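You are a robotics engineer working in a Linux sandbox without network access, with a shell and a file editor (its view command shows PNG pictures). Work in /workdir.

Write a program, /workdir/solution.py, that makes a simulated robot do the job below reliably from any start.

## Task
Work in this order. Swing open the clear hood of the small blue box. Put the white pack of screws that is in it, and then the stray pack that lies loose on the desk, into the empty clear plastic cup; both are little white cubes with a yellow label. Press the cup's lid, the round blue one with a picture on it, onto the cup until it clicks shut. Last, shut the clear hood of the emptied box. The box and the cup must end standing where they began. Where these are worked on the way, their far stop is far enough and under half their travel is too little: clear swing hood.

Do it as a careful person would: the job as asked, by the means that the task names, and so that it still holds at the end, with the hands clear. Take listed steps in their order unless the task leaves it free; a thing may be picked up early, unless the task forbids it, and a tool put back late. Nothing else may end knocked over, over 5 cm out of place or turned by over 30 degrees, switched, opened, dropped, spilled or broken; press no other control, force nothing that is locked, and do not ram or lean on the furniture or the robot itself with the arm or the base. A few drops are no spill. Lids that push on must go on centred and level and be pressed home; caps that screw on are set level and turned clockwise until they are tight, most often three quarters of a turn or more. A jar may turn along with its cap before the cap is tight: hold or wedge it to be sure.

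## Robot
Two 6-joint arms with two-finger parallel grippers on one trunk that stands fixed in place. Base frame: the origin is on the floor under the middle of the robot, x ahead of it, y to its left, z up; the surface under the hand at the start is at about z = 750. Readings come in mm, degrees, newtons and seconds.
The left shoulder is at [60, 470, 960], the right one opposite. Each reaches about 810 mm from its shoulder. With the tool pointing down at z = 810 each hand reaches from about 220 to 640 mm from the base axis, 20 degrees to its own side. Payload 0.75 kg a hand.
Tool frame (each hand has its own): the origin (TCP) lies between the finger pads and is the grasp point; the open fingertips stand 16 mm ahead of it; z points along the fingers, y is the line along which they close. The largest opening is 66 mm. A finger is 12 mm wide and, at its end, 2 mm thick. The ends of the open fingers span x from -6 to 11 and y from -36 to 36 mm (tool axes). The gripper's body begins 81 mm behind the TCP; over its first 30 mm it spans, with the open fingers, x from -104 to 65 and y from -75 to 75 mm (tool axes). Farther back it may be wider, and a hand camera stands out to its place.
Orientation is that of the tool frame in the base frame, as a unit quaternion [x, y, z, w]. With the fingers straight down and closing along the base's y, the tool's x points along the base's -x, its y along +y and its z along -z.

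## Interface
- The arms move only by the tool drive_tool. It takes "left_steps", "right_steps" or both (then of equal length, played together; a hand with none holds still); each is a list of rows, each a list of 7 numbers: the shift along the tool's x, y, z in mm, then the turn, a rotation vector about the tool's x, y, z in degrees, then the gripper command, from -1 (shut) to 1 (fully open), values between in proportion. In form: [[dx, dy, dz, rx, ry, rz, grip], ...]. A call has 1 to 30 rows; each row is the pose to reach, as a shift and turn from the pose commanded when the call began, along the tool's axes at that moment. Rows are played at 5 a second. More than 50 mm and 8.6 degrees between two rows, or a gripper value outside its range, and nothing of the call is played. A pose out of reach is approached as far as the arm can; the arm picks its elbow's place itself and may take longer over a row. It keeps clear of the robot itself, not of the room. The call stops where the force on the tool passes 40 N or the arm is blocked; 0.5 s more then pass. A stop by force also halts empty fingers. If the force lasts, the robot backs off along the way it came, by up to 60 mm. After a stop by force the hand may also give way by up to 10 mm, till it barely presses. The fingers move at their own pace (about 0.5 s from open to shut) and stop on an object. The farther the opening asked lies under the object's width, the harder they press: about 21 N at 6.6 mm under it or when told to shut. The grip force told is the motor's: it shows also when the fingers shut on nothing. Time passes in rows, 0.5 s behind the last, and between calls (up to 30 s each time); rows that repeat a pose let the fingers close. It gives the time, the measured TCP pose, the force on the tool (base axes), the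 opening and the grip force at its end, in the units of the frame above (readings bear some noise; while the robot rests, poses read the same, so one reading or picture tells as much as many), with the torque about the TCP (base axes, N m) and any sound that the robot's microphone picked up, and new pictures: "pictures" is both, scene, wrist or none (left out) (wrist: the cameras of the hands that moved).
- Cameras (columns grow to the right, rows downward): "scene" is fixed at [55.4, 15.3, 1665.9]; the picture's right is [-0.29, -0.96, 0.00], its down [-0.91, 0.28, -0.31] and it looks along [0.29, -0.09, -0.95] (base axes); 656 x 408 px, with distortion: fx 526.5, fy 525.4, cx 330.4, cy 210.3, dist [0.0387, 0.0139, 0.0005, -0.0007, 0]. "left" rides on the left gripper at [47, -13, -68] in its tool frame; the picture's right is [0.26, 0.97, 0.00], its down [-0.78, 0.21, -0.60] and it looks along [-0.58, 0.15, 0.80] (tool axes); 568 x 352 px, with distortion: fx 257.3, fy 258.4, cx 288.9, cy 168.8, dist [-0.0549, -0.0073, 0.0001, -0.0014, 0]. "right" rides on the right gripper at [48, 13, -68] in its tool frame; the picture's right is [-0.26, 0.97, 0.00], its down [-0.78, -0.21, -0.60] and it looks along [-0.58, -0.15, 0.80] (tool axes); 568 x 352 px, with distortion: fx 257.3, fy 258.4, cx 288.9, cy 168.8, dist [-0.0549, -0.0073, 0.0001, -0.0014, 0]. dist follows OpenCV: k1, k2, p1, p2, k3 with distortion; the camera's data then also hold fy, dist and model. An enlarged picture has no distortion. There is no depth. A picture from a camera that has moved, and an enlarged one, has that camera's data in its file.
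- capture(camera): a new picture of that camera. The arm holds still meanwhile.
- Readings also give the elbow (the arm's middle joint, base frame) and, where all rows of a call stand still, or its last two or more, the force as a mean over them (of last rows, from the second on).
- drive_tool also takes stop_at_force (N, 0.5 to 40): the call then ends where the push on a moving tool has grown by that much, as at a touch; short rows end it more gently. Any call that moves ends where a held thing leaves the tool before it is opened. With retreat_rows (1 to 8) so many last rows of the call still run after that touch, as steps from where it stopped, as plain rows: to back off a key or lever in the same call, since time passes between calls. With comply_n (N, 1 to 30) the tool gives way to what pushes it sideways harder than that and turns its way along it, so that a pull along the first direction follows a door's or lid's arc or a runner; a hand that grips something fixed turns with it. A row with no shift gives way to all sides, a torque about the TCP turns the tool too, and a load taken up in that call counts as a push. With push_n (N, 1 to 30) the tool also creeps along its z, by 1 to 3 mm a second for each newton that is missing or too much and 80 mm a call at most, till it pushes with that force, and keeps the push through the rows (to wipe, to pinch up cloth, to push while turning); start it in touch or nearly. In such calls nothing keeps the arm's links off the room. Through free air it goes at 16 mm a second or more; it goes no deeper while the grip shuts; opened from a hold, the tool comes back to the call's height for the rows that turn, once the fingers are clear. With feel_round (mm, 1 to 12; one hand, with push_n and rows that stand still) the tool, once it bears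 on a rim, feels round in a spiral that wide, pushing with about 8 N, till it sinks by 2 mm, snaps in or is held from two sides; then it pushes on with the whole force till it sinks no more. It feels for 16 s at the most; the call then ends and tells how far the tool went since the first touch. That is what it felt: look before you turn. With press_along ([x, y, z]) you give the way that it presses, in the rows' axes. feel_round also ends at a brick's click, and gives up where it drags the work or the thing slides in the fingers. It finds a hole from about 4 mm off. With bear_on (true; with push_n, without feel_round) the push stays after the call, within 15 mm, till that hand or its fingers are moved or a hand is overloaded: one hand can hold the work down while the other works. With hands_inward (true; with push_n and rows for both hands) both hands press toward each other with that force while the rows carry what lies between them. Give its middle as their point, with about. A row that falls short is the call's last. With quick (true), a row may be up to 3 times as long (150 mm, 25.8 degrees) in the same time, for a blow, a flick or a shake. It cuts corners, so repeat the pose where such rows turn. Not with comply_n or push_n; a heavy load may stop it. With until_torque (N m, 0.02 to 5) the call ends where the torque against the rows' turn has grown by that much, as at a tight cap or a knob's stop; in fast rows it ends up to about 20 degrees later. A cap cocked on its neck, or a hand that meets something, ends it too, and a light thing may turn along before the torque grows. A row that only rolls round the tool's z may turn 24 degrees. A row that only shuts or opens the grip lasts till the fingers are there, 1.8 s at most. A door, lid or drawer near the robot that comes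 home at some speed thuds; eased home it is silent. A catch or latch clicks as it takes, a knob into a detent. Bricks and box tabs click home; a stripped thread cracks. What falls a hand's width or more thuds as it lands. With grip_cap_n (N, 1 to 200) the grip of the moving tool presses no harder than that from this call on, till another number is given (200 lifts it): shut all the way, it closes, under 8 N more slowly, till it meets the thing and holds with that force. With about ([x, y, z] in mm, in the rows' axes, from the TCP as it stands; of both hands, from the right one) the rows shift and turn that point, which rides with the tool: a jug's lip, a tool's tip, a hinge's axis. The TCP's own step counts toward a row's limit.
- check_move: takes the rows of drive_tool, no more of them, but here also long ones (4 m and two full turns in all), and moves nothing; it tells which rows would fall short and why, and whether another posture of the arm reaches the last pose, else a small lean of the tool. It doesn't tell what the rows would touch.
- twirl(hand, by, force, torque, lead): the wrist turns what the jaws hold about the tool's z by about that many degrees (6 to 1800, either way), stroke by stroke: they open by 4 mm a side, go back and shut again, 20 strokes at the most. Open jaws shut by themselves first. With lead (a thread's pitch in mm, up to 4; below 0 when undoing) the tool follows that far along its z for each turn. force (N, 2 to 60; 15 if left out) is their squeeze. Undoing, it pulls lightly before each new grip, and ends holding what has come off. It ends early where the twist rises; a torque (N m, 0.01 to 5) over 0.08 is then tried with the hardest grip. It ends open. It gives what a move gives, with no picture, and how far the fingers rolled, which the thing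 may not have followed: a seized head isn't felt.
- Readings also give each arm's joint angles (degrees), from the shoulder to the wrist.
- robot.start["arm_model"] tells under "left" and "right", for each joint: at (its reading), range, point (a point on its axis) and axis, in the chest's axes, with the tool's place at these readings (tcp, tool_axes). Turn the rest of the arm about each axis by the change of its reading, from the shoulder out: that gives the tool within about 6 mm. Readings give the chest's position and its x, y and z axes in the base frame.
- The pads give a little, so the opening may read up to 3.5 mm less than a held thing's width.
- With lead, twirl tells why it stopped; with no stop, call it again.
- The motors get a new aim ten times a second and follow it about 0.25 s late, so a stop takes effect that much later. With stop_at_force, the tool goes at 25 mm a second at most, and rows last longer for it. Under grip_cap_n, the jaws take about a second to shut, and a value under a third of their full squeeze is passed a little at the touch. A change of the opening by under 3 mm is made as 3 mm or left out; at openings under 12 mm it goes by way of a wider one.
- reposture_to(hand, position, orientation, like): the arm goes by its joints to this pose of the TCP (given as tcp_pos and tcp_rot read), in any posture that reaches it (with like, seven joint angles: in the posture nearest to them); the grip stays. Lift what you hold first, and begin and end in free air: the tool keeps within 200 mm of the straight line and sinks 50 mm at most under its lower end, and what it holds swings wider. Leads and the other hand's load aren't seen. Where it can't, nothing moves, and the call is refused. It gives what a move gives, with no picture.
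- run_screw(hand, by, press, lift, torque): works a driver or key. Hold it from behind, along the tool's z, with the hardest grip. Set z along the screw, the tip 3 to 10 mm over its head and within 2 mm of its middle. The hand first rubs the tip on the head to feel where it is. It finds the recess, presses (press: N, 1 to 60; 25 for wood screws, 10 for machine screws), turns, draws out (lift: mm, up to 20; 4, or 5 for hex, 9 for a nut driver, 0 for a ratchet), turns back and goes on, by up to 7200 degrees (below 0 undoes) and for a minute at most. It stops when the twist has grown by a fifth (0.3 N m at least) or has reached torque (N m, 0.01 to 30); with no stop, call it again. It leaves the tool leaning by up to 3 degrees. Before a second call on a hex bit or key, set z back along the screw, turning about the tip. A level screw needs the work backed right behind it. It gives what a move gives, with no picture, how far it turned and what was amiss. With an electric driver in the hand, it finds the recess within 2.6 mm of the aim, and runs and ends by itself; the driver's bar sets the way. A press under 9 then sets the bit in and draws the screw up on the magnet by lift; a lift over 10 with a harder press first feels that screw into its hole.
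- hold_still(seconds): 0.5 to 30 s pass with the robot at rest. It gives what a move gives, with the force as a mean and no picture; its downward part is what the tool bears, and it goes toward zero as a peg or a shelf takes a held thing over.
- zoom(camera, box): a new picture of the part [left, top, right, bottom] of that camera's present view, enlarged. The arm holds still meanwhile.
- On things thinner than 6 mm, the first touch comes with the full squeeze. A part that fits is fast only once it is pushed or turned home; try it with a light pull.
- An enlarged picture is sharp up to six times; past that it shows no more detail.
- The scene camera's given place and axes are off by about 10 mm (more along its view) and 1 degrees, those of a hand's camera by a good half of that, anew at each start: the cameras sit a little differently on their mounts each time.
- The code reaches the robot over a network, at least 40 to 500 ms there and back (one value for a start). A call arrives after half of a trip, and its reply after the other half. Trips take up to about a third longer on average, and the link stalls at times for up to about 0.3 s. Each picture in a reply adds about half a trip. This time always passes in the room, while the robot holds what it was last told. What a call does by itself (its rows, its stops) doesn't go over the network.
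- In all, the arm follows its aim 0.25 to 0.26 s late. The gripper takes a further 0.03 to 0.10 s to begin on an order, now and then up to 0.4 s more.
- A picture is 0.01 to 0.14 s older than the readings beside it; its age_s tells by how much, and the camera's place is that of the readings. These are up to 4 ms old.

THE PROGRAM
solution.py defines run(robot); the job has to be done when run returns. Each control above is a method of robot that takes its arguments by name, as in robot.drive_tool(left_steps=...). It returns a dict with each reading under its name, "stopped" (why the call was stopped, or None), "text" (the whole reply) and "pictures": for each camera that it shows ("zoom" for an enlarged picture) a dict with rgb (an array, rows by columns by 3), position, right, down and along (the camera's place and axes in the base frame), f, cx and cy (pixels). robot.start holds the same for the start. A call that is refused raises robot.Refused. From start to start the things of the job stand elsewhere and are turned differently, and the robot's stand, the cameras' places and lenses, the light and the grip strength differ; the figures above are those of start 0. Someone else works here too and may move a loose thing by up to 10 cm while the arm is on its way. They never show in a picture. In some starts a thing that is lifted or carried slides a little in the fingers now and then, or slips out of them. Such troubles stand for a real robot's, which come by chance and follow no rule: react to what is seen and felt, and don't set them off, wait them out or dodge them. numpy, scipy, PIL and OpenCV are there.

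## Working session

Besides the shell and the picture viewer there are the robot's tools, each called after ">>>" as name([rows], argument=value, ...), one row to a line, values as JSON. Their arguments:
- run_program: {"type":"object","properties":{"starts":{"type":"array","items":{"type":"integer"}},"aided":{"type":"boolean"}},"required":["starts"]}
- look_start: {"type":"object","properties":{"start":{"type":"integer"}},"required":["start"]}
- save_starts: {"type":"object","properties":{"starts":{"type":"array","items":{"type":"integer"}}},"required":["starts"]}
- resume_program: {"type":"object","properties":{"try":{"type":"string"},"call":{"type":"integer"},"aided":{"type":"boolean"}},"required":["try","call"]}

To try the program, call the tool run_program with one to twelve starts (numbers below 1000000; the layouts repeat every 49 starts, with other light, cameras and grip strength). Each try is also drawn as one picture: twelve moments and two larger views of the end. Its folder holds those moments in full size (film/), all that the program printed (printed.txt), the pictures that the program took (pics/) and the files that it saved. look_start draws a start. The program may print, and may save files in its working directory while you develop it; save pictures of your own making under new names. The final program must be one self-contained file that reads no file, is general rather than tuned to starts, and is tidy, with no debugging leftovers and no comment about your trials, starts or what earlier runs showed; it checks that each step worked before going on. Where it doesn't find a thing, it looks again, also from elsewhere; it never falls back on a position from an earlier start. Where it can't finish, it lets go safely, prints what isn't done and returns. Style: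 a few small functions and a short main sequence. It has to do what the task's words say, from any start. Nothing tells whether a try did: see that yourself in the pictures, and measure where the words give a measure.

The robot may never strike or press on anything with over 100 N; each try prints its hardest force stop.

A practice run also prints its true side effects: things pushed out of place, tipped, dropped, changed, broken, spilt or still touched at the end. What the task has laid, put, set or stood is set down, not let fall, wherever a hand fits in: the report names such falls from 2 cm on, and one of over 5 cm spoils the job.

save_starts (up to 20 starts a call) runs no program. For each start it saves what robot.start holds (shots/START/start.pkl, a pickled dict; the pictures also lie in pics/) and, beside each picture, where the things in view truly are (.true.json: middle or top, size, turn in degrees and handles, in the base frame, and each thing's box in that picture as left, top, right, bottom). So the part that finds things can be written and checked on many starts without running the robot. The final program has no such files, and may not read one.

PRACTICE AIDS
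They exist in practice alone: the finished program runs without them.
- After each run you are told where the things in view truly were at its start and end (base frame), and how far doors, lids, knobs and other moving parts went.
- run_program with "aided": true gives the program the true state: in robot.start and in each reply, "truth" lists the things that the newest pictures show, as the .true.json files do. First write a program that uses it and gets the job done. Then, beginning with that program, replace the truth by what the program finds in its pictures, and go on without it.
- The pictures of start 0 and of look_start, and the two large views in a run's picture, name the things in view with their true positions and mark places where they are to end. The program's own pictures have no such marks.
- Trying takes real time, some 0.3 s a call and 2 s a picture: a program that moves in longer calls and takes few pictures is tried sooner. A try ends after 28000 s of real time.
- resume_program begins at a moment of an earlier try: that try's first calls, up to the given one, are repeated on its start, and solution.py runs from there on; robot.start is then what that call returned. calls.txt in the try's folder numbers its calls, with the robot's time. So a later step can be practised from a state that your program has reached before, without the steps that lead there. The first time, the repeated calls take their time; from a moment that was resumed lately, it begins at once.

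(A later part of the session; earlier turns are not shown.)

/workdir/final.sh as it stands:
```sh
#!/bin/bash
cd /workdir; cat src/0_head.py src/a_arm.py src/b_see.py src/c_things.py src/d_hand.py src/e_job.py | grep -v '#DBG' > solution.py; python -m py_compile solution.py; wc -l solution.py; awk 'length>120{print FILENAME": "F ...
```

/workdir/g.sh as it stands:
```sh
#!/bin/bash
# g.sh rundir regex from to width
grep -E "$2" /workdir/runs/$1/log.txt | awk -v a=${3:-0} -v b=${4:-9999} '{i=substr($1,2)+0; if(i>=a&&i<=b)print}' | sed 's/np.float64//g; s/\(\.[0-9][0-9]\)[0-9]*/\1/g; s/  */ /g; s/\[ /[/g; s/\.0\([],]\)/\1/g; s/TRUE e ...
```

```bash
cd /workdir && ./g.sh 059_start1240 "touch|twist|eased|left move|left sight" 55 75 200; echo; grep -h "\] touch" runs/05[3567]*/log.txt | sed 's/np.float64//g; s/\(\.[0-9][0-9]\)[0-9]*/\1/g; s/  */ /g; s/\[ /[/g' | python -c "
import sys,re,numpy as np
R=[[float(x) for x in re.findall(r'-?\d+\.?\d*',l)] for l in sys.stdin]
R=np.array([r for r in R if len(r)==9]); 
for lean in (24,18):
    S=R[R[:,1]==lean]; F=np.linalg.norm(S[:,6:],axis=1); print(lean,len(S),'dz',np.percentile(S[:,4],[0,10,50,90,100]),'F',np.percentile(F,[0,10,50,90,97,100]))
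"
```

```text
[55] left move [385.7 172. 954.3] err [-0.9 -1.7 0.2] [-0.1 -0.2 -0.1] F [-7.3 9.8 -2.9] w 66.0
[56] left sight box [465.7 70.4 759.2] [0.7 0.7 -1.6] [2.1] 0.53
[58] left move [415.3 88.4 883.6] err [-0.3 -0.7 0.3] [-0.1 -0.1 -0.1] F [2.7 -3.8 6.6] w 66.0
[59] left sight box [466.7 66.5 758.4] [0.5 0.6 -1.8] [3.] 0.55
[60] left move [430.3 63.2 871.9] err [-0.4 0.4 0.1] [0.3 -0.1 -0.1] F [-12. 16.9 -0.7] w 60.0
[61] left move [450.7 62.5 826.3] err [-0.5 -0.6 -0.4] [0.2 0. -0. ] F [-10.3 12.1 4.2] w 60.0
[62] touch 24.0 [-1.9 0.1 -0.7] 60.9 [5.4 -9.2 13. ]
[64] twist 24.0 14.0 [-1.6 -0.2 -1.3] 61.4 [8.9 -14.2 11.5] [('hood', 0, [470, 75, 788])]
[65] twist 20.8 16.5 [-1.3 0.3 -2. ] 61.6 [-11.1 11.7 15.3] [('hood', 0.3, [470, 75, 788])]
[66] twist 17.6 19.0 [-0.5 1.2 -3.3] 62.6 [-8.9 11.1 16.2] [('hood', 5.4, [470, 75, 788])]
[67] twist 14.4 21.5 [-0.2 1.4 -3.5] 62.4 [-10.1 11.5 18.4] [('hood', 8.5, [470, 75, 788])]
[68] twist 11.2 22.0 [-0.3 2.1 -4. ] 62.4 [-9.7 12.4 16. ] [('hood', 11.9, [470, 75, 788])]
[69] twist 8.0 22.0 [-0.1 2.4 -4.3] 62.4 [-11. 12.2 18.1] [('hood', 15.1, [470, 75, 788])]
[70] eased 62.5 [('hood', 15.3, [470, 75, 788])]
[72] left move [455.9 64.2 869.7] err [-2. 1.5 -11.6] [1. 0.8 0.1] F [-1.3 2.3 -8.6] w 66.0
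[73] left move [445.8 74.6 930. ] err [-0.5 -0.4 -2.3] [0.1 0.1 -0.2] F [-1.3 2.8 -8.4] w 66.0
[75] left move [415.9 86.9 883.6] err [-0.6 -0.1 0.4] [0.1 -0.2 0. ] F [3.3 -3.5 5.2] w 66.0

24 44 dz [-5.7  -1.77 -0.7   0.94  3.4 ] F [10.70093454 12.64757646 15.8789056  19.37207817 21.09417174 21.26969675]
18 40 dz [-1.5  -1.3  -0.2   0.61  1.3 ] F [12.04117934 12.76275686 16.00312109 22.02751702 23.44294581 27.25160546]
```

>>> run_program(starts=[1251,1252,1253,1254,1255,1256,1257,1258,1259,1260,1261,1262], aided=true)

```text
start 1251: the program ran to its end; ended at 542 s after 304 calls; force stops 0; side effects: none; picture: runs/060_start1251/film.png
truly, at the start (base frame, mm): clear swing hood middle [518.0, 125.0, 803.0], turned to -0.0 degrees (shut 0.0, open 72.0); sealed pack of screws middle [517.0, 125.0, 765.0], turned -90.0 degrees; clear water cup middle [405.0, 125.0, 795.0], turned 8.0 degrees; sealed pack of screws middle [253.0, -131.0, 761.0], turned -104.0 degrees; blue cup lid middle [480.0, -200.0, 863.0], turned -90.0 degrees; blue bottle cap middle [588.0, 329.0, 1061.0], turned -50.0 degrees; white talc bottle middle [480.0, -200.0, 803.0], turned -90.0 degrees; large water bottle middle [588.0, 329.0, 907.0], turned -50.0 degrees; blue swing-hood box middle [529.0, 125.0, 772.0], turned -90.0 degrees; loudspeaker module middle [584.0, -118.0, 755.0], turned -87.0 degrees
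truly, at the end (base frame, mm): clear swing hood middle [514.0, 125.0, 803.0], turned to -0.0 degrees (shut 0.0, open 72.0); sealed pack of screws middle [398.0, 125.0, 780.0], turned -118.0 degrees; clear water cup middle [399.0, 124.0, 795.0], turned 10.0 degrees; sealed pack of screws middle [397.0, 126.0, 802.0], turned -126.0 degrees; large water bottle middle [588.0, 329.0, 907.0], turned -50.0 degrees; blue cup lid middle [399.0, 124.0, 840.0], turned -59.0 degrees; black head mount plate middle [574.0, -445.0, 758.0], turned -86.0 degrees
truly, parts that move: clear swing hood turns from 0 (shut) to 72 (open) degrees: -0 at the start, -0 to 72 on the way, -0 at the end; watch bracelet end turns from 0 (shut) to 100 (open) degrees: -0 at the start, -0 to -0 on the way, -0 at the end
Done.

start 1252: the program ran to its end; ended at 542 s after 291 calls; force stops 0; side effects: none; picture: runs/060_start1252/film.png
truly, at the start (base frame, mm): clear swing hood middle [468.0, 75.0, 803.0], turned to -0.0 degrees (shut 0.0, open 72.0); sealed pack of screws middle [467.0, 75.0, 765.0], turned -90.0 degrees; clear water cup middle [366.0, 63.0, 795.0], turned -132.0 degrees; sealed pack of screws middle [352.0, -82.0, 761.0], turned 132.0 degrees; blue cup lid middle [430.0, -250.0, 863.0], turned -90.0 degrees; blue bottle cap middle [538.0, 279.0, 1061.0], turned -50.0 degrees; white talc bottle middle [430.0, -250.0, 803.0], turned -90.0 degrees; large water bottle middle [538.0, 279.0, 907.0], turned -50.0 degrees; blue swing-hood box middle [479.0, 75.0, 772.0], turned -90.0 degrees; loudspeaker module middle [534.0, -168.0, 755.0], turned -87.0 degrees; white phone battery middle [583.0, -146.0, 755.0], turned -87.0 degrees; opened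 grey phone middle [597.0, -145.0, 753.0], turned -87.0 degrees; red precision screwdriver middle [609.0, -46.0, 754.0], turned -131.0 degrees; used tissue wad middle [596.0, -201.0, 753.0]; black main board middle [646.0, -142.0, 755.0], turned -87.0 degrees; steel wristwatch middle [732.0, 62.0, 899.0], turned -62.0 degrees
truly, at the end (base frame, mm): clear swing hood middle [465.0, 74.0, 803.0], turned to -0.0 degrees (shut 0.0, open 72.0); sealed pack of screws middle [364.0, 64.0, 780.0], turned 149.0 degrees; clear water cup middle [364.0, 63.0, 795.0], turned -117.0 degrees; sealed pack of screws middle [365.0, 64.0, 802.0], turned -95.0 degrees; blue bottle cap middle [538.0, 279.0, 1061.0], turned -50.0 degrees; large water bottle middle [538.0, 279.0, 907.0], turned -50.0 degrees; black head mount plate middle [524.0, -495.0, 758.0], turned -86.0 degrees; short side strap middle [522.0, -459.0, 757.0]; black head strap middle [568.0, -497.0, 759.0]; white talc bottle cap middle [430.0, -250.0, 855.0], turned -90.0 degrees; light blue taped cable middle [536.0, -653.0, 713.0]; blue cup lid middle [364.0, 63.0, 840.0], turned -75.0 degrees; white talc bottle middle [430.0, -250.0, 803.0], turned -90.0 degrees
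truly, parts that move: clear swing hood turns from 0 (shut) to 72 (open) degrees: -0 at the start, -0 to 72 on the way, -0 at the end; warmer switch slides from 0 (shut) to 16 (open) mm: -0 at the start, -0 to -0 on the way, -0 at the end; watch bracelet end turns from 0 (shut) to 100 (open) degrees: -0 at the start, -0 to -0 on the way, -0 at the end; black phone power key slides from 0 (shut) to 1 (open) mm: -0 at the start, -0 to -0 on the way, -0 at the end
Done.

start 1253: the program ran to its end; ended at 603 s after 291 calls; force stops 0; side effects: none; picture: runs/060_start1253/film.png
truly, at the start (base frame, mm): clear swing hood middle [468.0, 75.0, 803.0], turned to -0.0 degrees (shut 0.0, open 72.0); sealed pack of screws middle [467.0, 75.0, 765.0], turned -90.0 degrees; clear water cup middle [413.0, -73.0, 795.0], turned -78.0 degrees; sealed pack of screws middle [259.0, -77.0, 761.0], turned -66.0 degrees; blue cup lid middle [430.0, -250.0, 863.0], turned -90.0 degrees; white talc bottle middle [430.0, -250.0, 803.0], turned -90.0 degrees; loudspeaker module middle [534.0, -168.0, 755.0], turned -87.0 degrees; blue bottle cap middle [538.0, 279.0, 1061.0], turned -50.0 degrees; white phone battery middle [583.0, -146.0, 755.0], turned -87.0 degrees; used tissue wad middle [596.0, -201.0, 753.0]; opened grey phone middle [597.0, -145.0, 753.0], turned -87.0 degrees; green main board middle [616.0, -300.0, 755.0], turned 112.0 degrees; red precision screwdriver middle [609.0, -46.0, 754.0], turned -131.0 degrees; large water bottle middle [538.0, 279.0, 907.0], turned -50.0 degrees; blue swing-hood box middle [479.0, 75.0, 772.0], turned -90.0 degrees; black main board middle [647.0, -142.0, 755.0], turned -87.0 degrees
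truly, at the end (base frame, mm): clear swing hood middle [472.0, 75.0, 803.0], turned to 0.0 degrees (shut 0.0, open 72.0); clear water cup middle [412.0, -75.0, 795.0], turned -66.0 degrees; blue bottle cap middle [538.0, 279.0, 1061.0], turned -50.0 degrees; large water bottle middle [538.0, 279.0, 907.0], turned -50.0 degrees; black head mount plate middle [524.0, -494.0, 758.0], turned -86.0 degrees; short side strap middle [522.0, -459.0, 757.0]; black head strap middle [568.0, -496.0, 759.0]; light blue taped cable middle [536.0, -653.0, 713.0]; white talc bottle cap middle [430.0, -250.0, 855.0], turned -90.0 degrees; warmer switch middle [487.0, 714.0, 783.0], slid to -0.0 (shut 0.0, open 16.0)
truly, parts that move: clear swing hood turns from 0 (shut) to 72 (open) degrees: -0 at the start, -0 to 72 on the way, 0 at the end; watch bracelet end turns from 0 (shut) to 100 (open) degrees: -0 at the start, -0 to -0 on the way, -0 at the end; warmer switch slides from 0 (shut) to 16 (open) mm: -0 at the start, -0 to -0 on the way, -0 at the end
Trouble: the pack is not where it was
Done.

start 1254: the program ran to its end; ended at 566 s after 262 calls; force stops 0; side effects: none; picture: runs/060_start1254/film.png
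truly, at the start (base frame, mm): clear swing hood middle [518.0, 125.0, 803.0], turned to -0.0 degrees (shut 0.0, open 72.0); sealed pack of screws middle [517.0, 125.0, 765.0], turned -90.0 degrees; clear water cup middle [437.0, -28.0, 795.0], turned 163.0 degrees; sealed pack of screws middle [438.0, -252.0, 761.0], turned -149.0 degrees; blue cup lid middle [480.0, -200.0, 863.0], turned -90.0 degrees; blue bottle cap middle [588.0, 329.0, 1061.0], turned -50.0 degrees; blue swing-hood box middle [529.0, 125.0, 772.0], turned -90.0 degrees; white talc bottle middle [480.0, -200.0, 803.0], turned -90.0 degrees; large water bottle middle [588.0, 329.0, 907.0], turned -50.0 degrees; red precision screwdriver middle [659.0, 4.0, 754.0], turned -131.0 degrees; loudspeaker module middle [584.0, -118.0, 755.0], turned -87.0 degrees
truly, at the end (base frame, mm): clear swing hood middle [514.0, 130.0, 803.0], turned to -0.0 degrees (shut 0.0, open 72.0); clear water cup middle [439.0, -27.0, 795.0], turned 168.0 degrees; blue bottle cap middle [588.0, 329.0, 1061.0], turned -50.0 degrees; large water bottle middle [588.0, 329.0, 907.0], turned -50.0 degrees; black head mount plate middle [574.0, -445.0, 758.0], turned -86.0 degrees; light blue taped cable middle [586.0, -603.0, 713.0]
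truly, parts that move: clear swing hood turns from 0 (shut) to 72 (open) degrees: -0 at the start, -0 to 72 on the way, -0 at the end; watch bracelet end turns from 0 (shut) to 100 (open) degrees: -0 at the start, -0 to -0 on the way, -0 at the end
Done.

start 1255: the program ran to its end; ended at 458 s after 243 calls; force stops 0; side effects: none; picture: runs/060_start1255/film.png
truly, at the start (base frame, mm): clear swing hood middle [518.0, 25.0, 803.0], turned to -0.0 degrees (shut 0.0, open 72.0); sealed pack of screws middle [517.0, 25.0, 765.0], turned -90.0 degrees; clear water cup middle [457.0, -217.0, 795.0], turned -51.0 degrees; sealed pack of screws middle [355.0, -293.0, 761.0], turned 66.0 degrees; large water bottle middle [588.0, 229.0, 907.0], turned -50.0 degrees; blue cup lid middle [480.0, -300.0, 863.0], turned -90.0 degrees; blue swing-hood box middle [529.0, 25.0, 772.0], turned -90.0 degrees; white talc bottle middle [480.0, -300.0, 803.0], turned -90.0 degrees; red precision screwdriver middle [659.0, -96.0, 754.0], turned -131.0 degrees; steel wristwatch middle [782.0, 12.0, 899.0], turned -62.0 degrees
truly, at the end (base frame, mm): clear swing hood middle [519.0, 26.0, 803.0], turned to 0.0 degrees (shut 0.0, open 72.0); clear water cup middle [453.0, -218.0, 795.0], turned -49.0 degrees; white talc bottle cap middle [480.0, -300.0, 855.0], turned -90.0 degrees; black head mount plate middle [574.0, -545.0, 758.0], turned -86.0 degrees; large water bottle middle [588.0, 229.0, 907.0], turned -50.0 degrees; short side strap middle [572.0, -509.0, 757.0]; white talc bottle middle [480.0, -300.0, 803.0], turned -90.0 degrees; black head strap middle [618.0, -547.0, 759.0]
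truly, parts that move: clear swing hood turns from 0 (shut) to 72 (open) degrees: -0 at the start, -0 to 72 on the way, 0 at the end; watch bracelet end turns from 0 (shut) to 100 (open) degrees: -0 at the start, -0 to -0 on the way, -0 at the end; warmer switch slides from 0 (shut) to 16 (open) mm: -0 at the start, -0 to -0 on the way, -0 at the end
Done.

start 1256: the program ran to its end; ended at 519 s after 282 calls; force stops 0; side effects: none; picture: runs/060_start1256/film.png
truly, at the start (base frame, mm): clear swing hood middle [468.0, 125.0, 803.0], turned to -0.0 degrees (shut 0.0, open 72.0); sealed pack of screws middle [467.0, 125.0, 765.0], turned -90.0 degrees; clear water cup middle [349.0, 125.0, 795.0], turned -4.0 degrees; sealed pack of screws middle [282.0, -34.0, 761.0], turned -102.0 degrees; blue bottle cap middle [538.0, 329.0, 1061.0], turned -50.0 degrees; large water bottle middle [538.0, 329.0, 907.0], turned -50.0 degrees; blue cup lid middle [430.0, -200.0, 863.0], turned -90.0 degrees; blue swing-hood box middle [479.0, 125.0, 772.0], turned -90.0 degrees; white talc bottle middle [430.0, -200.0, 803.0], turned -90.0 degrees; steel wristwatch middle [732.0, 112.0, 899.0], turned -62.0 degrees; red precision screwdriver middle [609.0, 4.0, 754.0], turned -131.0 degrees; loudspeaker module middle [534.0, -118.0, 755.0], turned -87.0 degrees; small black screwdriver middle [654.0, 93.0, 753.0], turned 58.0 degrees; watch bracelet end middle [760.0, 128.0, 897.0], turned to -0.0 degrees (shut 0.0, open 100.0); blue pry stick middle [673.0, 65.0, 753.0], turned -120.0 degrees; clear tool bag middle [675.0, 69.0, 755.0]
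truly, at the end (base frame, mm): clear swing hood middle [467.0, 126.0, 803.0], turned to 0.0 degrees (shut 0.0, open 72.0); sealed pack of screws middle [351.0, 126.0, 780.0], turned 138.0 degrees; clear water cup middle [351.0, 125.0, 795.0], turned -4.0 degrees; blue bottle cap middle [538.0, 329.0, 1061.0], turned -50.0 degrees; large water bottle middle [538.0, 329.0, 907.0], turned -50.0 degrees; blue cup lid middle [351.0, 125.0, 840.0], turned -75.0 degrees; black head mount plate middle [524.0, -445.0, 758.0], turned -86.0 degrees; light blue taped cable middle [536.0, -603.0, 713.0]; short side strap middle [522.0, -409.0, 757.0]; black head strap middle [568.0, -447.0, 759.0]
truly, parts that move: clear swing hood turns from 0 (shut) to 72 (open) degrees: -0 at the start, -0 to 72 on the way, 0 at the end; watch bracelet end turns from 0 (shut) to 100 (open) degrees: -0 at the start, -0 to -0 on the way, -0 at the end
Done.

start 1257: the program ran to its end; ended at 544 s after 245 calls; force stops 0; side effects: none; picture: runs/060_start1257/film.png
truly, at the start (base frame, mm): clear swing hood middle [468.0, 125.0, 803.0], turned to -0.0 degrees (shut 0.0, open 72.0); sealed pack of screws middle [467.0, 125.0, 765.0], turned -90.0 degrees; clear water cup middle [316.0, -211.0, 795.0], turned -62.0 degrees; sealed pack of screws middle [445.0, -295.0, 761.0], turned 64.0 degrees; blue cup lid middle [430.0, -200.0, 863.0], turned -90.0 degrees; white talc bottle middle [430.0, -200.0, 803.0], turned -90.0 degrees; blue swing-hood box middle [479.0, 125.0, 772.0], turned -90.0 degrees; blue bottle cap middle [538.0, 329.0, 1061.0], turned -50.0 degrees; large water bottle middle [538.0, 329.0, 907.0], turned -50.0 degrees; red precision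 screwdriver middle [609.0, 4.0, 754.0], turned -131.0 degrees; loudspeaker module middle [534.0, -118.0, 755.0], turned -87.0 degrees; white phone battery middle [583.0, -96.0, 755.0], turned -87.0 degrees; opened grey phone middle [597.0, -95.0, 753.0], turned -87.0 degrees; steel wristwatch middle [732.0, 112.0, 899.0], turned -62.0 degrees; short side strap middle [522.0, -409.0, 757.0]; small black screwdriver middle [654.0, 93.0, 753.0], turned 58.0 degrees
truly, at the end (base frame, mm): clear swing hood middle [469.0, 121.0, 803.0], turned to -0.0 degrees (shut 0.0, open 72.0); clear water cup middle [315.0, -210.0, 795.0], turned -63.0 degrees; blue bottle cap middle [538.0, 329.0, 1061.0], turned -50.0 degrees; large water bottle middle [538.0, 329.0, 907.0], turned -50.0 degrees; black head mount plate middle [524.0, -445.0, 758.0], turned -86.0 degrees; short side strap middle [522.0, -409.0, 757.0]; light blue taped cable middle [536.0, -603.0, 713.0]; black head strap middle [568.0, -447.0, 759.0]; blue cup lid middle [315.0, -210.0, 840.0], turned -78.0 degrees
truly, parts that move: clear swing hood turns from 0 (shut) to 72 (open) degrees: -0 at the start, -0 to 72 on the way, -0 at the end; watch bracelet end turns from 0 (shut) to 100 (open) degrees: -0 at the start, -0 to -0 on the way, -0 at the end
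Done.

start 1258: the program ran to its end; ended at 521 s after 296 calls; force stops 0; side effects: none; picture: runs/060_start1258/film.png
truly, at the start (base frame, mm): clear swing hood middle [518.0, 125.0, 803.0], turned to -0.0 degrees (shut 0.0, open 72.0); sealed pack of screws middle [517.0, 125.0, 765.0], turned -90.0 degrees; clear water cup middle [407.0, 31.0, 795.0], turned -165.0 degrees; sealed pack of screws middle [317.0, -154.0, 761.0], turned 102.0 degrees; blue cup lid middle [480.0, -200.0, 863.0], turned -90.0 degrees; blue bottle cap middle [588.0, 329.0, 1061.0], turned -50.0 degrees; blue swing-hood box middle [529.0, 125.0, 772.0], turned -90.0 degrees; large water bottle middle [588.0, 329.0, 907.0], turned -50.0 degrees; white talc bottle middle [480.0, -200.0, 803.0], turned -90.0 degrees; loudspeaker module middle [584.0, -118.0, 755.0], turned -87.0 degrees; red precision screwdriver middle [659.0, 4.0, 754.0], turned -131.0 degrees
truly, at the end (base frame, mm): clear swing hood middle [515.0, 126.0, 803.0], turned to -0.0 degrees (shut 0.0, open 72.0); sealed pack of screws middle [409.0, 29.0, 780.0], turned -125.0 degrees; clear water cup middle [408.0, 28.0, 795.0], turned -163.0 degrees; blue bottle cap middle [588.0, 329.0, 1061.0], turned -50.0 degrees; large water bottle middle [588.0, 329.0, 907.0], turned -50.0 degrees; black head mount plate middle [574.0, -445.0, 758.0], turned -86.0 degrees; light blue taped cable middle [586.0, -603.0, 713.0]; short side strap middle [572.0, -409.0, 757.0]
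truly, parts that move: clear swing hood turns from 0 (shut) to 72 (open) degrees: -0 at the start, -0 to 72 on the way, -0 at the end; watch bracelet end turns from 0 (shut) to 100 (open) degrees: -0 at the start, -0 to -0 on the way, -0 at the end
Done.

start 1259: the program ran to its end; ended at 579 s after 257 calls; force stops 0; side effects: none; picture: runs/060_start1259/film.png
truly, at the start (base frame, mm): clear swing hood middle [418.0, 125.0, 803.0], turned to -0.0 degrees (shut 0.0, open 72.0); sealed pack of screws middle [417.0, 125.0, 765.0], turned -90.0 degrees; clear water cup middle [377.0, -60.0, 795.0], turned 95.0 degrees; sealed pack of screws middle [241.0, -306.0, 761.0], turned 141.0 degrees; blue cup lid middle [380.0, -200.0, 863.0], turned -90.0 degrees; white talc bottle middle [380.0, -200.0, 803.0], turned -90.0 degrees; large water bottle middle [488.0, 329.0, 907.0], turned -50.0 degrees; blue swing-hood box middle [429.0, 125.0, 772.0], turned -90.0 degrees; loudspeaker module middle [484.0, -118.0, 755.0], turned -87.0 degrees; white phone battery middle [533.0, -96.0, 755.0], turned -87.0 degrees; used tissue wad middle [546.0, -151.0, 753.0]; opened grey phone middle [547.0, -95.0, 753.0], turned -87.0 degrees; green main board middle [566.0, -250.0, 755.0], turned 112.0 degrees; red precision screwdriver middle [559.0, 4.0, 754.0], turned -131.0 degrees; steel wristwatch middle [682.0, 112.0, 899.0], turned -62.0 degrees; black main board middle [596.0, -92.0, 755.0], turned -87.0 degrees
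truly, at the end (base frame, mm): clear swing hood middle [420.0, 121.0, 803.0], turned to -0.0 degrees (shut 0.0, open 72.0); sealed pack of screws middle [379.0, -60.0, 780.0], turned 137.0 degrees; clear water cup middle [378.0, -61.0, 795.0], turned 99.0 degrees; blue bottle cap middle [488.0, 329.0, 1061.0], turned -50.0 degrees; large water bottle middle [488.0, 329.0, 907.0], turned -50.0 degrees; black head mount plate middle [474.0, -445.0, 758.0], turned -86.0 degrees; light blue taped cable middle [486.0, -603.0, 713.0]; short side strap middle [472.0, -409.0, 757.0]; black head strap middle [518.0, -447.0, 759.0]; warmer switch middle [437.0, 764.0, 783.0], slid to -0.0 (shut 0.0, open 16.0)
truly, parts that move: clear swing hood turns from 0 (shut) to 72 (open) degrees: -0 at the start, -0 to 72 on the way, -0 at the end; watch bracelet end turns from 0 (shut) to 100 (open) degrees: -0 at the start, -0 to -0 on the way, -0 at the end; warmer switch slides from 0 (shut) to 16 (open) mm: -0 at the start, -0 to -0 on the way, -0 at the end
Done.

start 1260: the program ran to its end; ended at 529 s after 271 calls; force stops 0; side effects: none; picture: runs/060_start1260/film.png
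truly, at the start (base frame, mm): clear swing hood middle [468.0, 25.0, 803.0], turned to -0.0 degrees (shut 0.0, open 72.0); sealed pack of screws middle [467.0, 25.0, 765.0], turned -90.0 degrees; clear water cup middle [440.0, -211.0, 795.0], turned -7.0 degrees; sealed pack of screws middle [329.0, -297.0, 761.0], turned 155.0 degrees; blue cup lid middle [430.0, -300.0, 863.0], turned -90.0 degrees; large water bottle middle [538.0, 229.0, 907.0], turned -50.0 degrees; white talc bottle middle [430.0, -300.0, 803.0], turned -90.0 degrees; blue swing-hood box middle [479.0, 25.0, 772.0], turned -90.0 degrees; red precision screwdriver middle [609.0, -96.0, 754.0], turned -131.0 degrees; loudspeaker module middle [534.0, -218.0, 755.0], turned -87.0 degrees; steel wristwatch middle [732.0, 13.0, 899.0], turned -62.0 degrees; short side strap middle [522.0, -509.0, 757.0]; used tissue wad middle [596.0, -251.0, 753.0]; green main board middle [616.0, -350.0, 755.0], turned 112.0 degrees; white phone battery middle [583.0, -196.0, 755.0], turned -87.0 degrees; black head mount plate middle [524.0, -544.0, 758.0], turned -86.0 degrees
truly, at the end (base frame, mm): clear swing hood middle [475.0, 26.0, 803.0], turned to 0.0 degrees (shut 0.0, open 72.0); clear water cup middle [442.0, -209.0, 795.0], turned -9.0 degrees; black head mount plate middle [524.0, -544.0, 758.0], turned -86.0 degrees; short side strap middle [522.0, -509.0, 757.0]; white talc bottle cap middle [430.0, -300.0, 855.0], turned -90.0 degrees; large water bottle middle [538.0, 229.0, 907.0], turned -50.0 degrees; black head strap middle [568.0, -546.0, 759.0]; white talc bottle middle [430.0, -300.0, 803.0], turned -90.0 degrees; warmer switch middle [487.0, 664.0, 783.0], slid to -0.0 (shut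 0.0, open 16.0); light blue taped cable middle [536.0, -703.0, 713.0]
truly, parts that move: clear swing hood turns from 0 (shut) to 72 (open) degrees: -0 at the start, -0 to 72 on the way, 0 at the end; warmer switch slides from 0 (shut) to 16 (open) mm: -0 at the start, -0 to -0 on the way, -0 at the end; watch bracelet end turns from 0 (shut) to 100 (open) degrees: -0 at the start, -0 to -0 on the way, -0 at the end
Done.

start 1261: the program ran to its end; ended at 645 s after 290 calls; force stops 0; side effects: none; picture: runs/060_start1261/film.png
truly, at the start (base frame, mm): clear swing hood middle [518.0, 75.0, 803.0], turned to -0.0 degrees (shut 0.0, open 72.0); sealed pack of screws middle [517.0, 75.0, 765.0], turned -90.0 degrees; clear water cup middle [404.0, -4.0, 795.0], turned 136.0 degrees; sealed pack of screws middle [393.0, -276.0, 761.0], turned 57.0 degrees; blue cup lid middle [480.0, -250.0, 863.0], turned -90.0 degrees; blue swing-hood box middle [529.0, 75.0, 772.0], turned -90.0 degrees; large water bottle middle [588.0, 279.0, 907.0], turned -50.0 degrees; white talc bottle middle [480.0, -250.0, 803.0], turned -90.0 degrees; red precision screwdriver middle [659.0, -46.0, 754.0], turned -131.0 degrees
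truly, at the end (base frame, mm): clear swing hood middle [523.0, 74.0, 803.0], turned to -0.0 degrees (shut 0.0, open 72.0); clear water cup middle [405.0, -3.0, 795.0], turned 136.0 degrees; large water bottle middle [588.0, 279.0, 907.0], turned -50.0 degrees; black head mount plate middle [574.0, -495.0, 758.0], turned -86.0 degrees; short side strap middle [572.0, -459.0, 757.0]; white talc bottle cap middle [480.0, -250.0, 855.0], turned -90.0 degrees
truly, parts that move: clear swing hood turns from 0 (shut) to 72 (open) degrees: -0 at the start, -0 to 72 on the way, -0 at the end; watch bracelet end turns from 0 (shut) to 100 (open) degrees: -0 at the start, -0 to -0 on the way, -0 at the end
Done.

start 1262: the program ran to its end; ended at 524 s after 267 calls; force stops 0; side effects: none; picture: runs/060_start1262/film.png
truly, at the start (base frame, mm): clear swing hood middle [518.0, 75.0, 803.0], turned to -0.0 degrees (shut 0.0, open 72.0); sealed pack of screws middle [517.0, 75.0, 765.0], turned -90.0 degrees; clear water cup middle [551.0, -303.0, 795.0], turned -74.0 degrees; sealed pack of screws middle [423.0, -248.0, 761.0], turned 44.0 degrees; blue cup lid middle [480.0, -250.0, 863.0], turned -90.0 degrees; blue swing-hood box middle [529.0, 75.0, 772.0], turned -90.0 degrees; large water bottle middle [588.0, 279.0, 907.0], turned -50.0 degrees; white talc bottle middle [480.0, -250.0, 803.0], turned -90.0 degrees; red precision screwdriver middle [659.0, -46.0, 754.0], turned -131.0 degrees; loudspeaker module middle [584.0, -168.0, 755.0], turned -87.0 degrees; white phone battery middle [633.0, -146.0, 755.0], turned -87.0 degrees; steel wristwatch middle [782.0, 62.0, 899.0], turned -62.0 degrees
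truly, at the end (base frame, mm): clear swing hood middle [526.0, 73.0, 803.0], turned to -0.0 degrees (shut 0.0, open 72.0); sealed pack of screws middle [552.0, -303.0, 781.0], turned 140.0 degrees; clear water cup middle [551.0, -302.0, 795.0], turned -79.0 degrees; sealed pack of screws middle [554.0, -303.0, 803.0], turned 164.0 degrees; large water bottle middle [588.0, 279.0, 907.0], turned -50.0 degrees; black head mount plate middle [574.0, -495.0, 758.0], turned -86.0 degrees; short side strap middle [572.0, -459.0, 757.0]; white talc bottle cap middle [480.0, -250.0, 855.0], turned -90.0 degrees; blue cup lid middle [551.0, -302.0, 840.0], turned -151.0 degrees; light blue taped cable middle [586.0, -653.0, 713.0]
truly, parts that move: clear swing hood turns from 0 (shut) to 72 (open) degrees: -0 at the start, -0 to 72 on the way, -0 at the end; watch bracelet end turns from 0 (shut) to 100 (open) degrees: -0 at the start, -0 to -0 on the way, -0 at the end
Done.
```

```bash
cd /workdir && python au.py 060
```

```text
060_start1251 lift 1.0 tilt {'cup': 2} off {'cup': 6, 'box': 5} lid [([0, 1, 46], 0)] press ['19'] ['226:snap', '266:click'] []
060_start1252 lift 0 tilt {'cup': 2, 'lid': 4} off {'cup': 2, 'box': 3} lid [([0, 0, 46], 0)] press ['19'] ['215:snap', '254:click'] []
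060_start1253 lift 0 tilt {} off {'cup': 2, 'box': 4} lid [([0, 0, 46], 0)] press ['16'] ['230:snap', '280:click'] [('110', 'the pack is not where it was ')]
060_start1254 lift 0 tilt {'lid': 2} off {'cup': 2, 'box': 7} lid [([0, 0, 45], 0)] press [] ['208:snap', '251:click'] []
060_start1255 lift 1.0 tilt {} off {'cup': 4} lid [([1, 1, 46], 1)] press ['12'] ['191:snap', '232:click'] []
060_start1256 lift 0 tilt {'lid': 2} off {'cup': 2, 'box': 2} lid [([0, 0, 47], 0)] press ['16'] ['207:snap', '246:click'] []
060_start1257 lift 1.0 tilt {'lid': 2, 'box': 2} off {'box': 4} lid [([-1, 0, 46], 0)] press ['16'] ['194:snap', '234:click'] []
060_start1258 lift 0 tilt {'cup': 3, 'lid': 3} off {'cup': 3, 'box': 3} lid [([0, 1, 48], 1)] press ['8'] ['219:snap', '258:click'] []
060_start1259 lift 0 tilt {} off {'box': 4} lid [([1, 0, 46], 1)] press ['12'] ['203:snap', '246:click'] []
060_start1260 lift 0 tilt {'cup': 2} off {'cup': 2, 'box': 7} lid [([0, -1, 47], 0)] press ['12'] ['217:snap', '260:click'] []
060_start1261 lift 0 tilt {'cup': 3} off {'box': 4} lid [([-1, 0, 46], 0)] press ['16'] ['214:snap', '254:click'] []
060_start1262 lift 0 tilt {} off {'box': 8} lid [([-1, 0, 46], 1)] press ['4'] ['215:snap', '256:click'] []
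```

```bash
cd /workdir && ./final.sh && md5sum solution.py bak/solution_058.py
```

```text
1338 solution.py
9f7d7f3c24cfe69b5427338d80f5effa  solution.py
9f7d7f3c24cfe69b5427338d80f5effa  bak/solution_058.py
```

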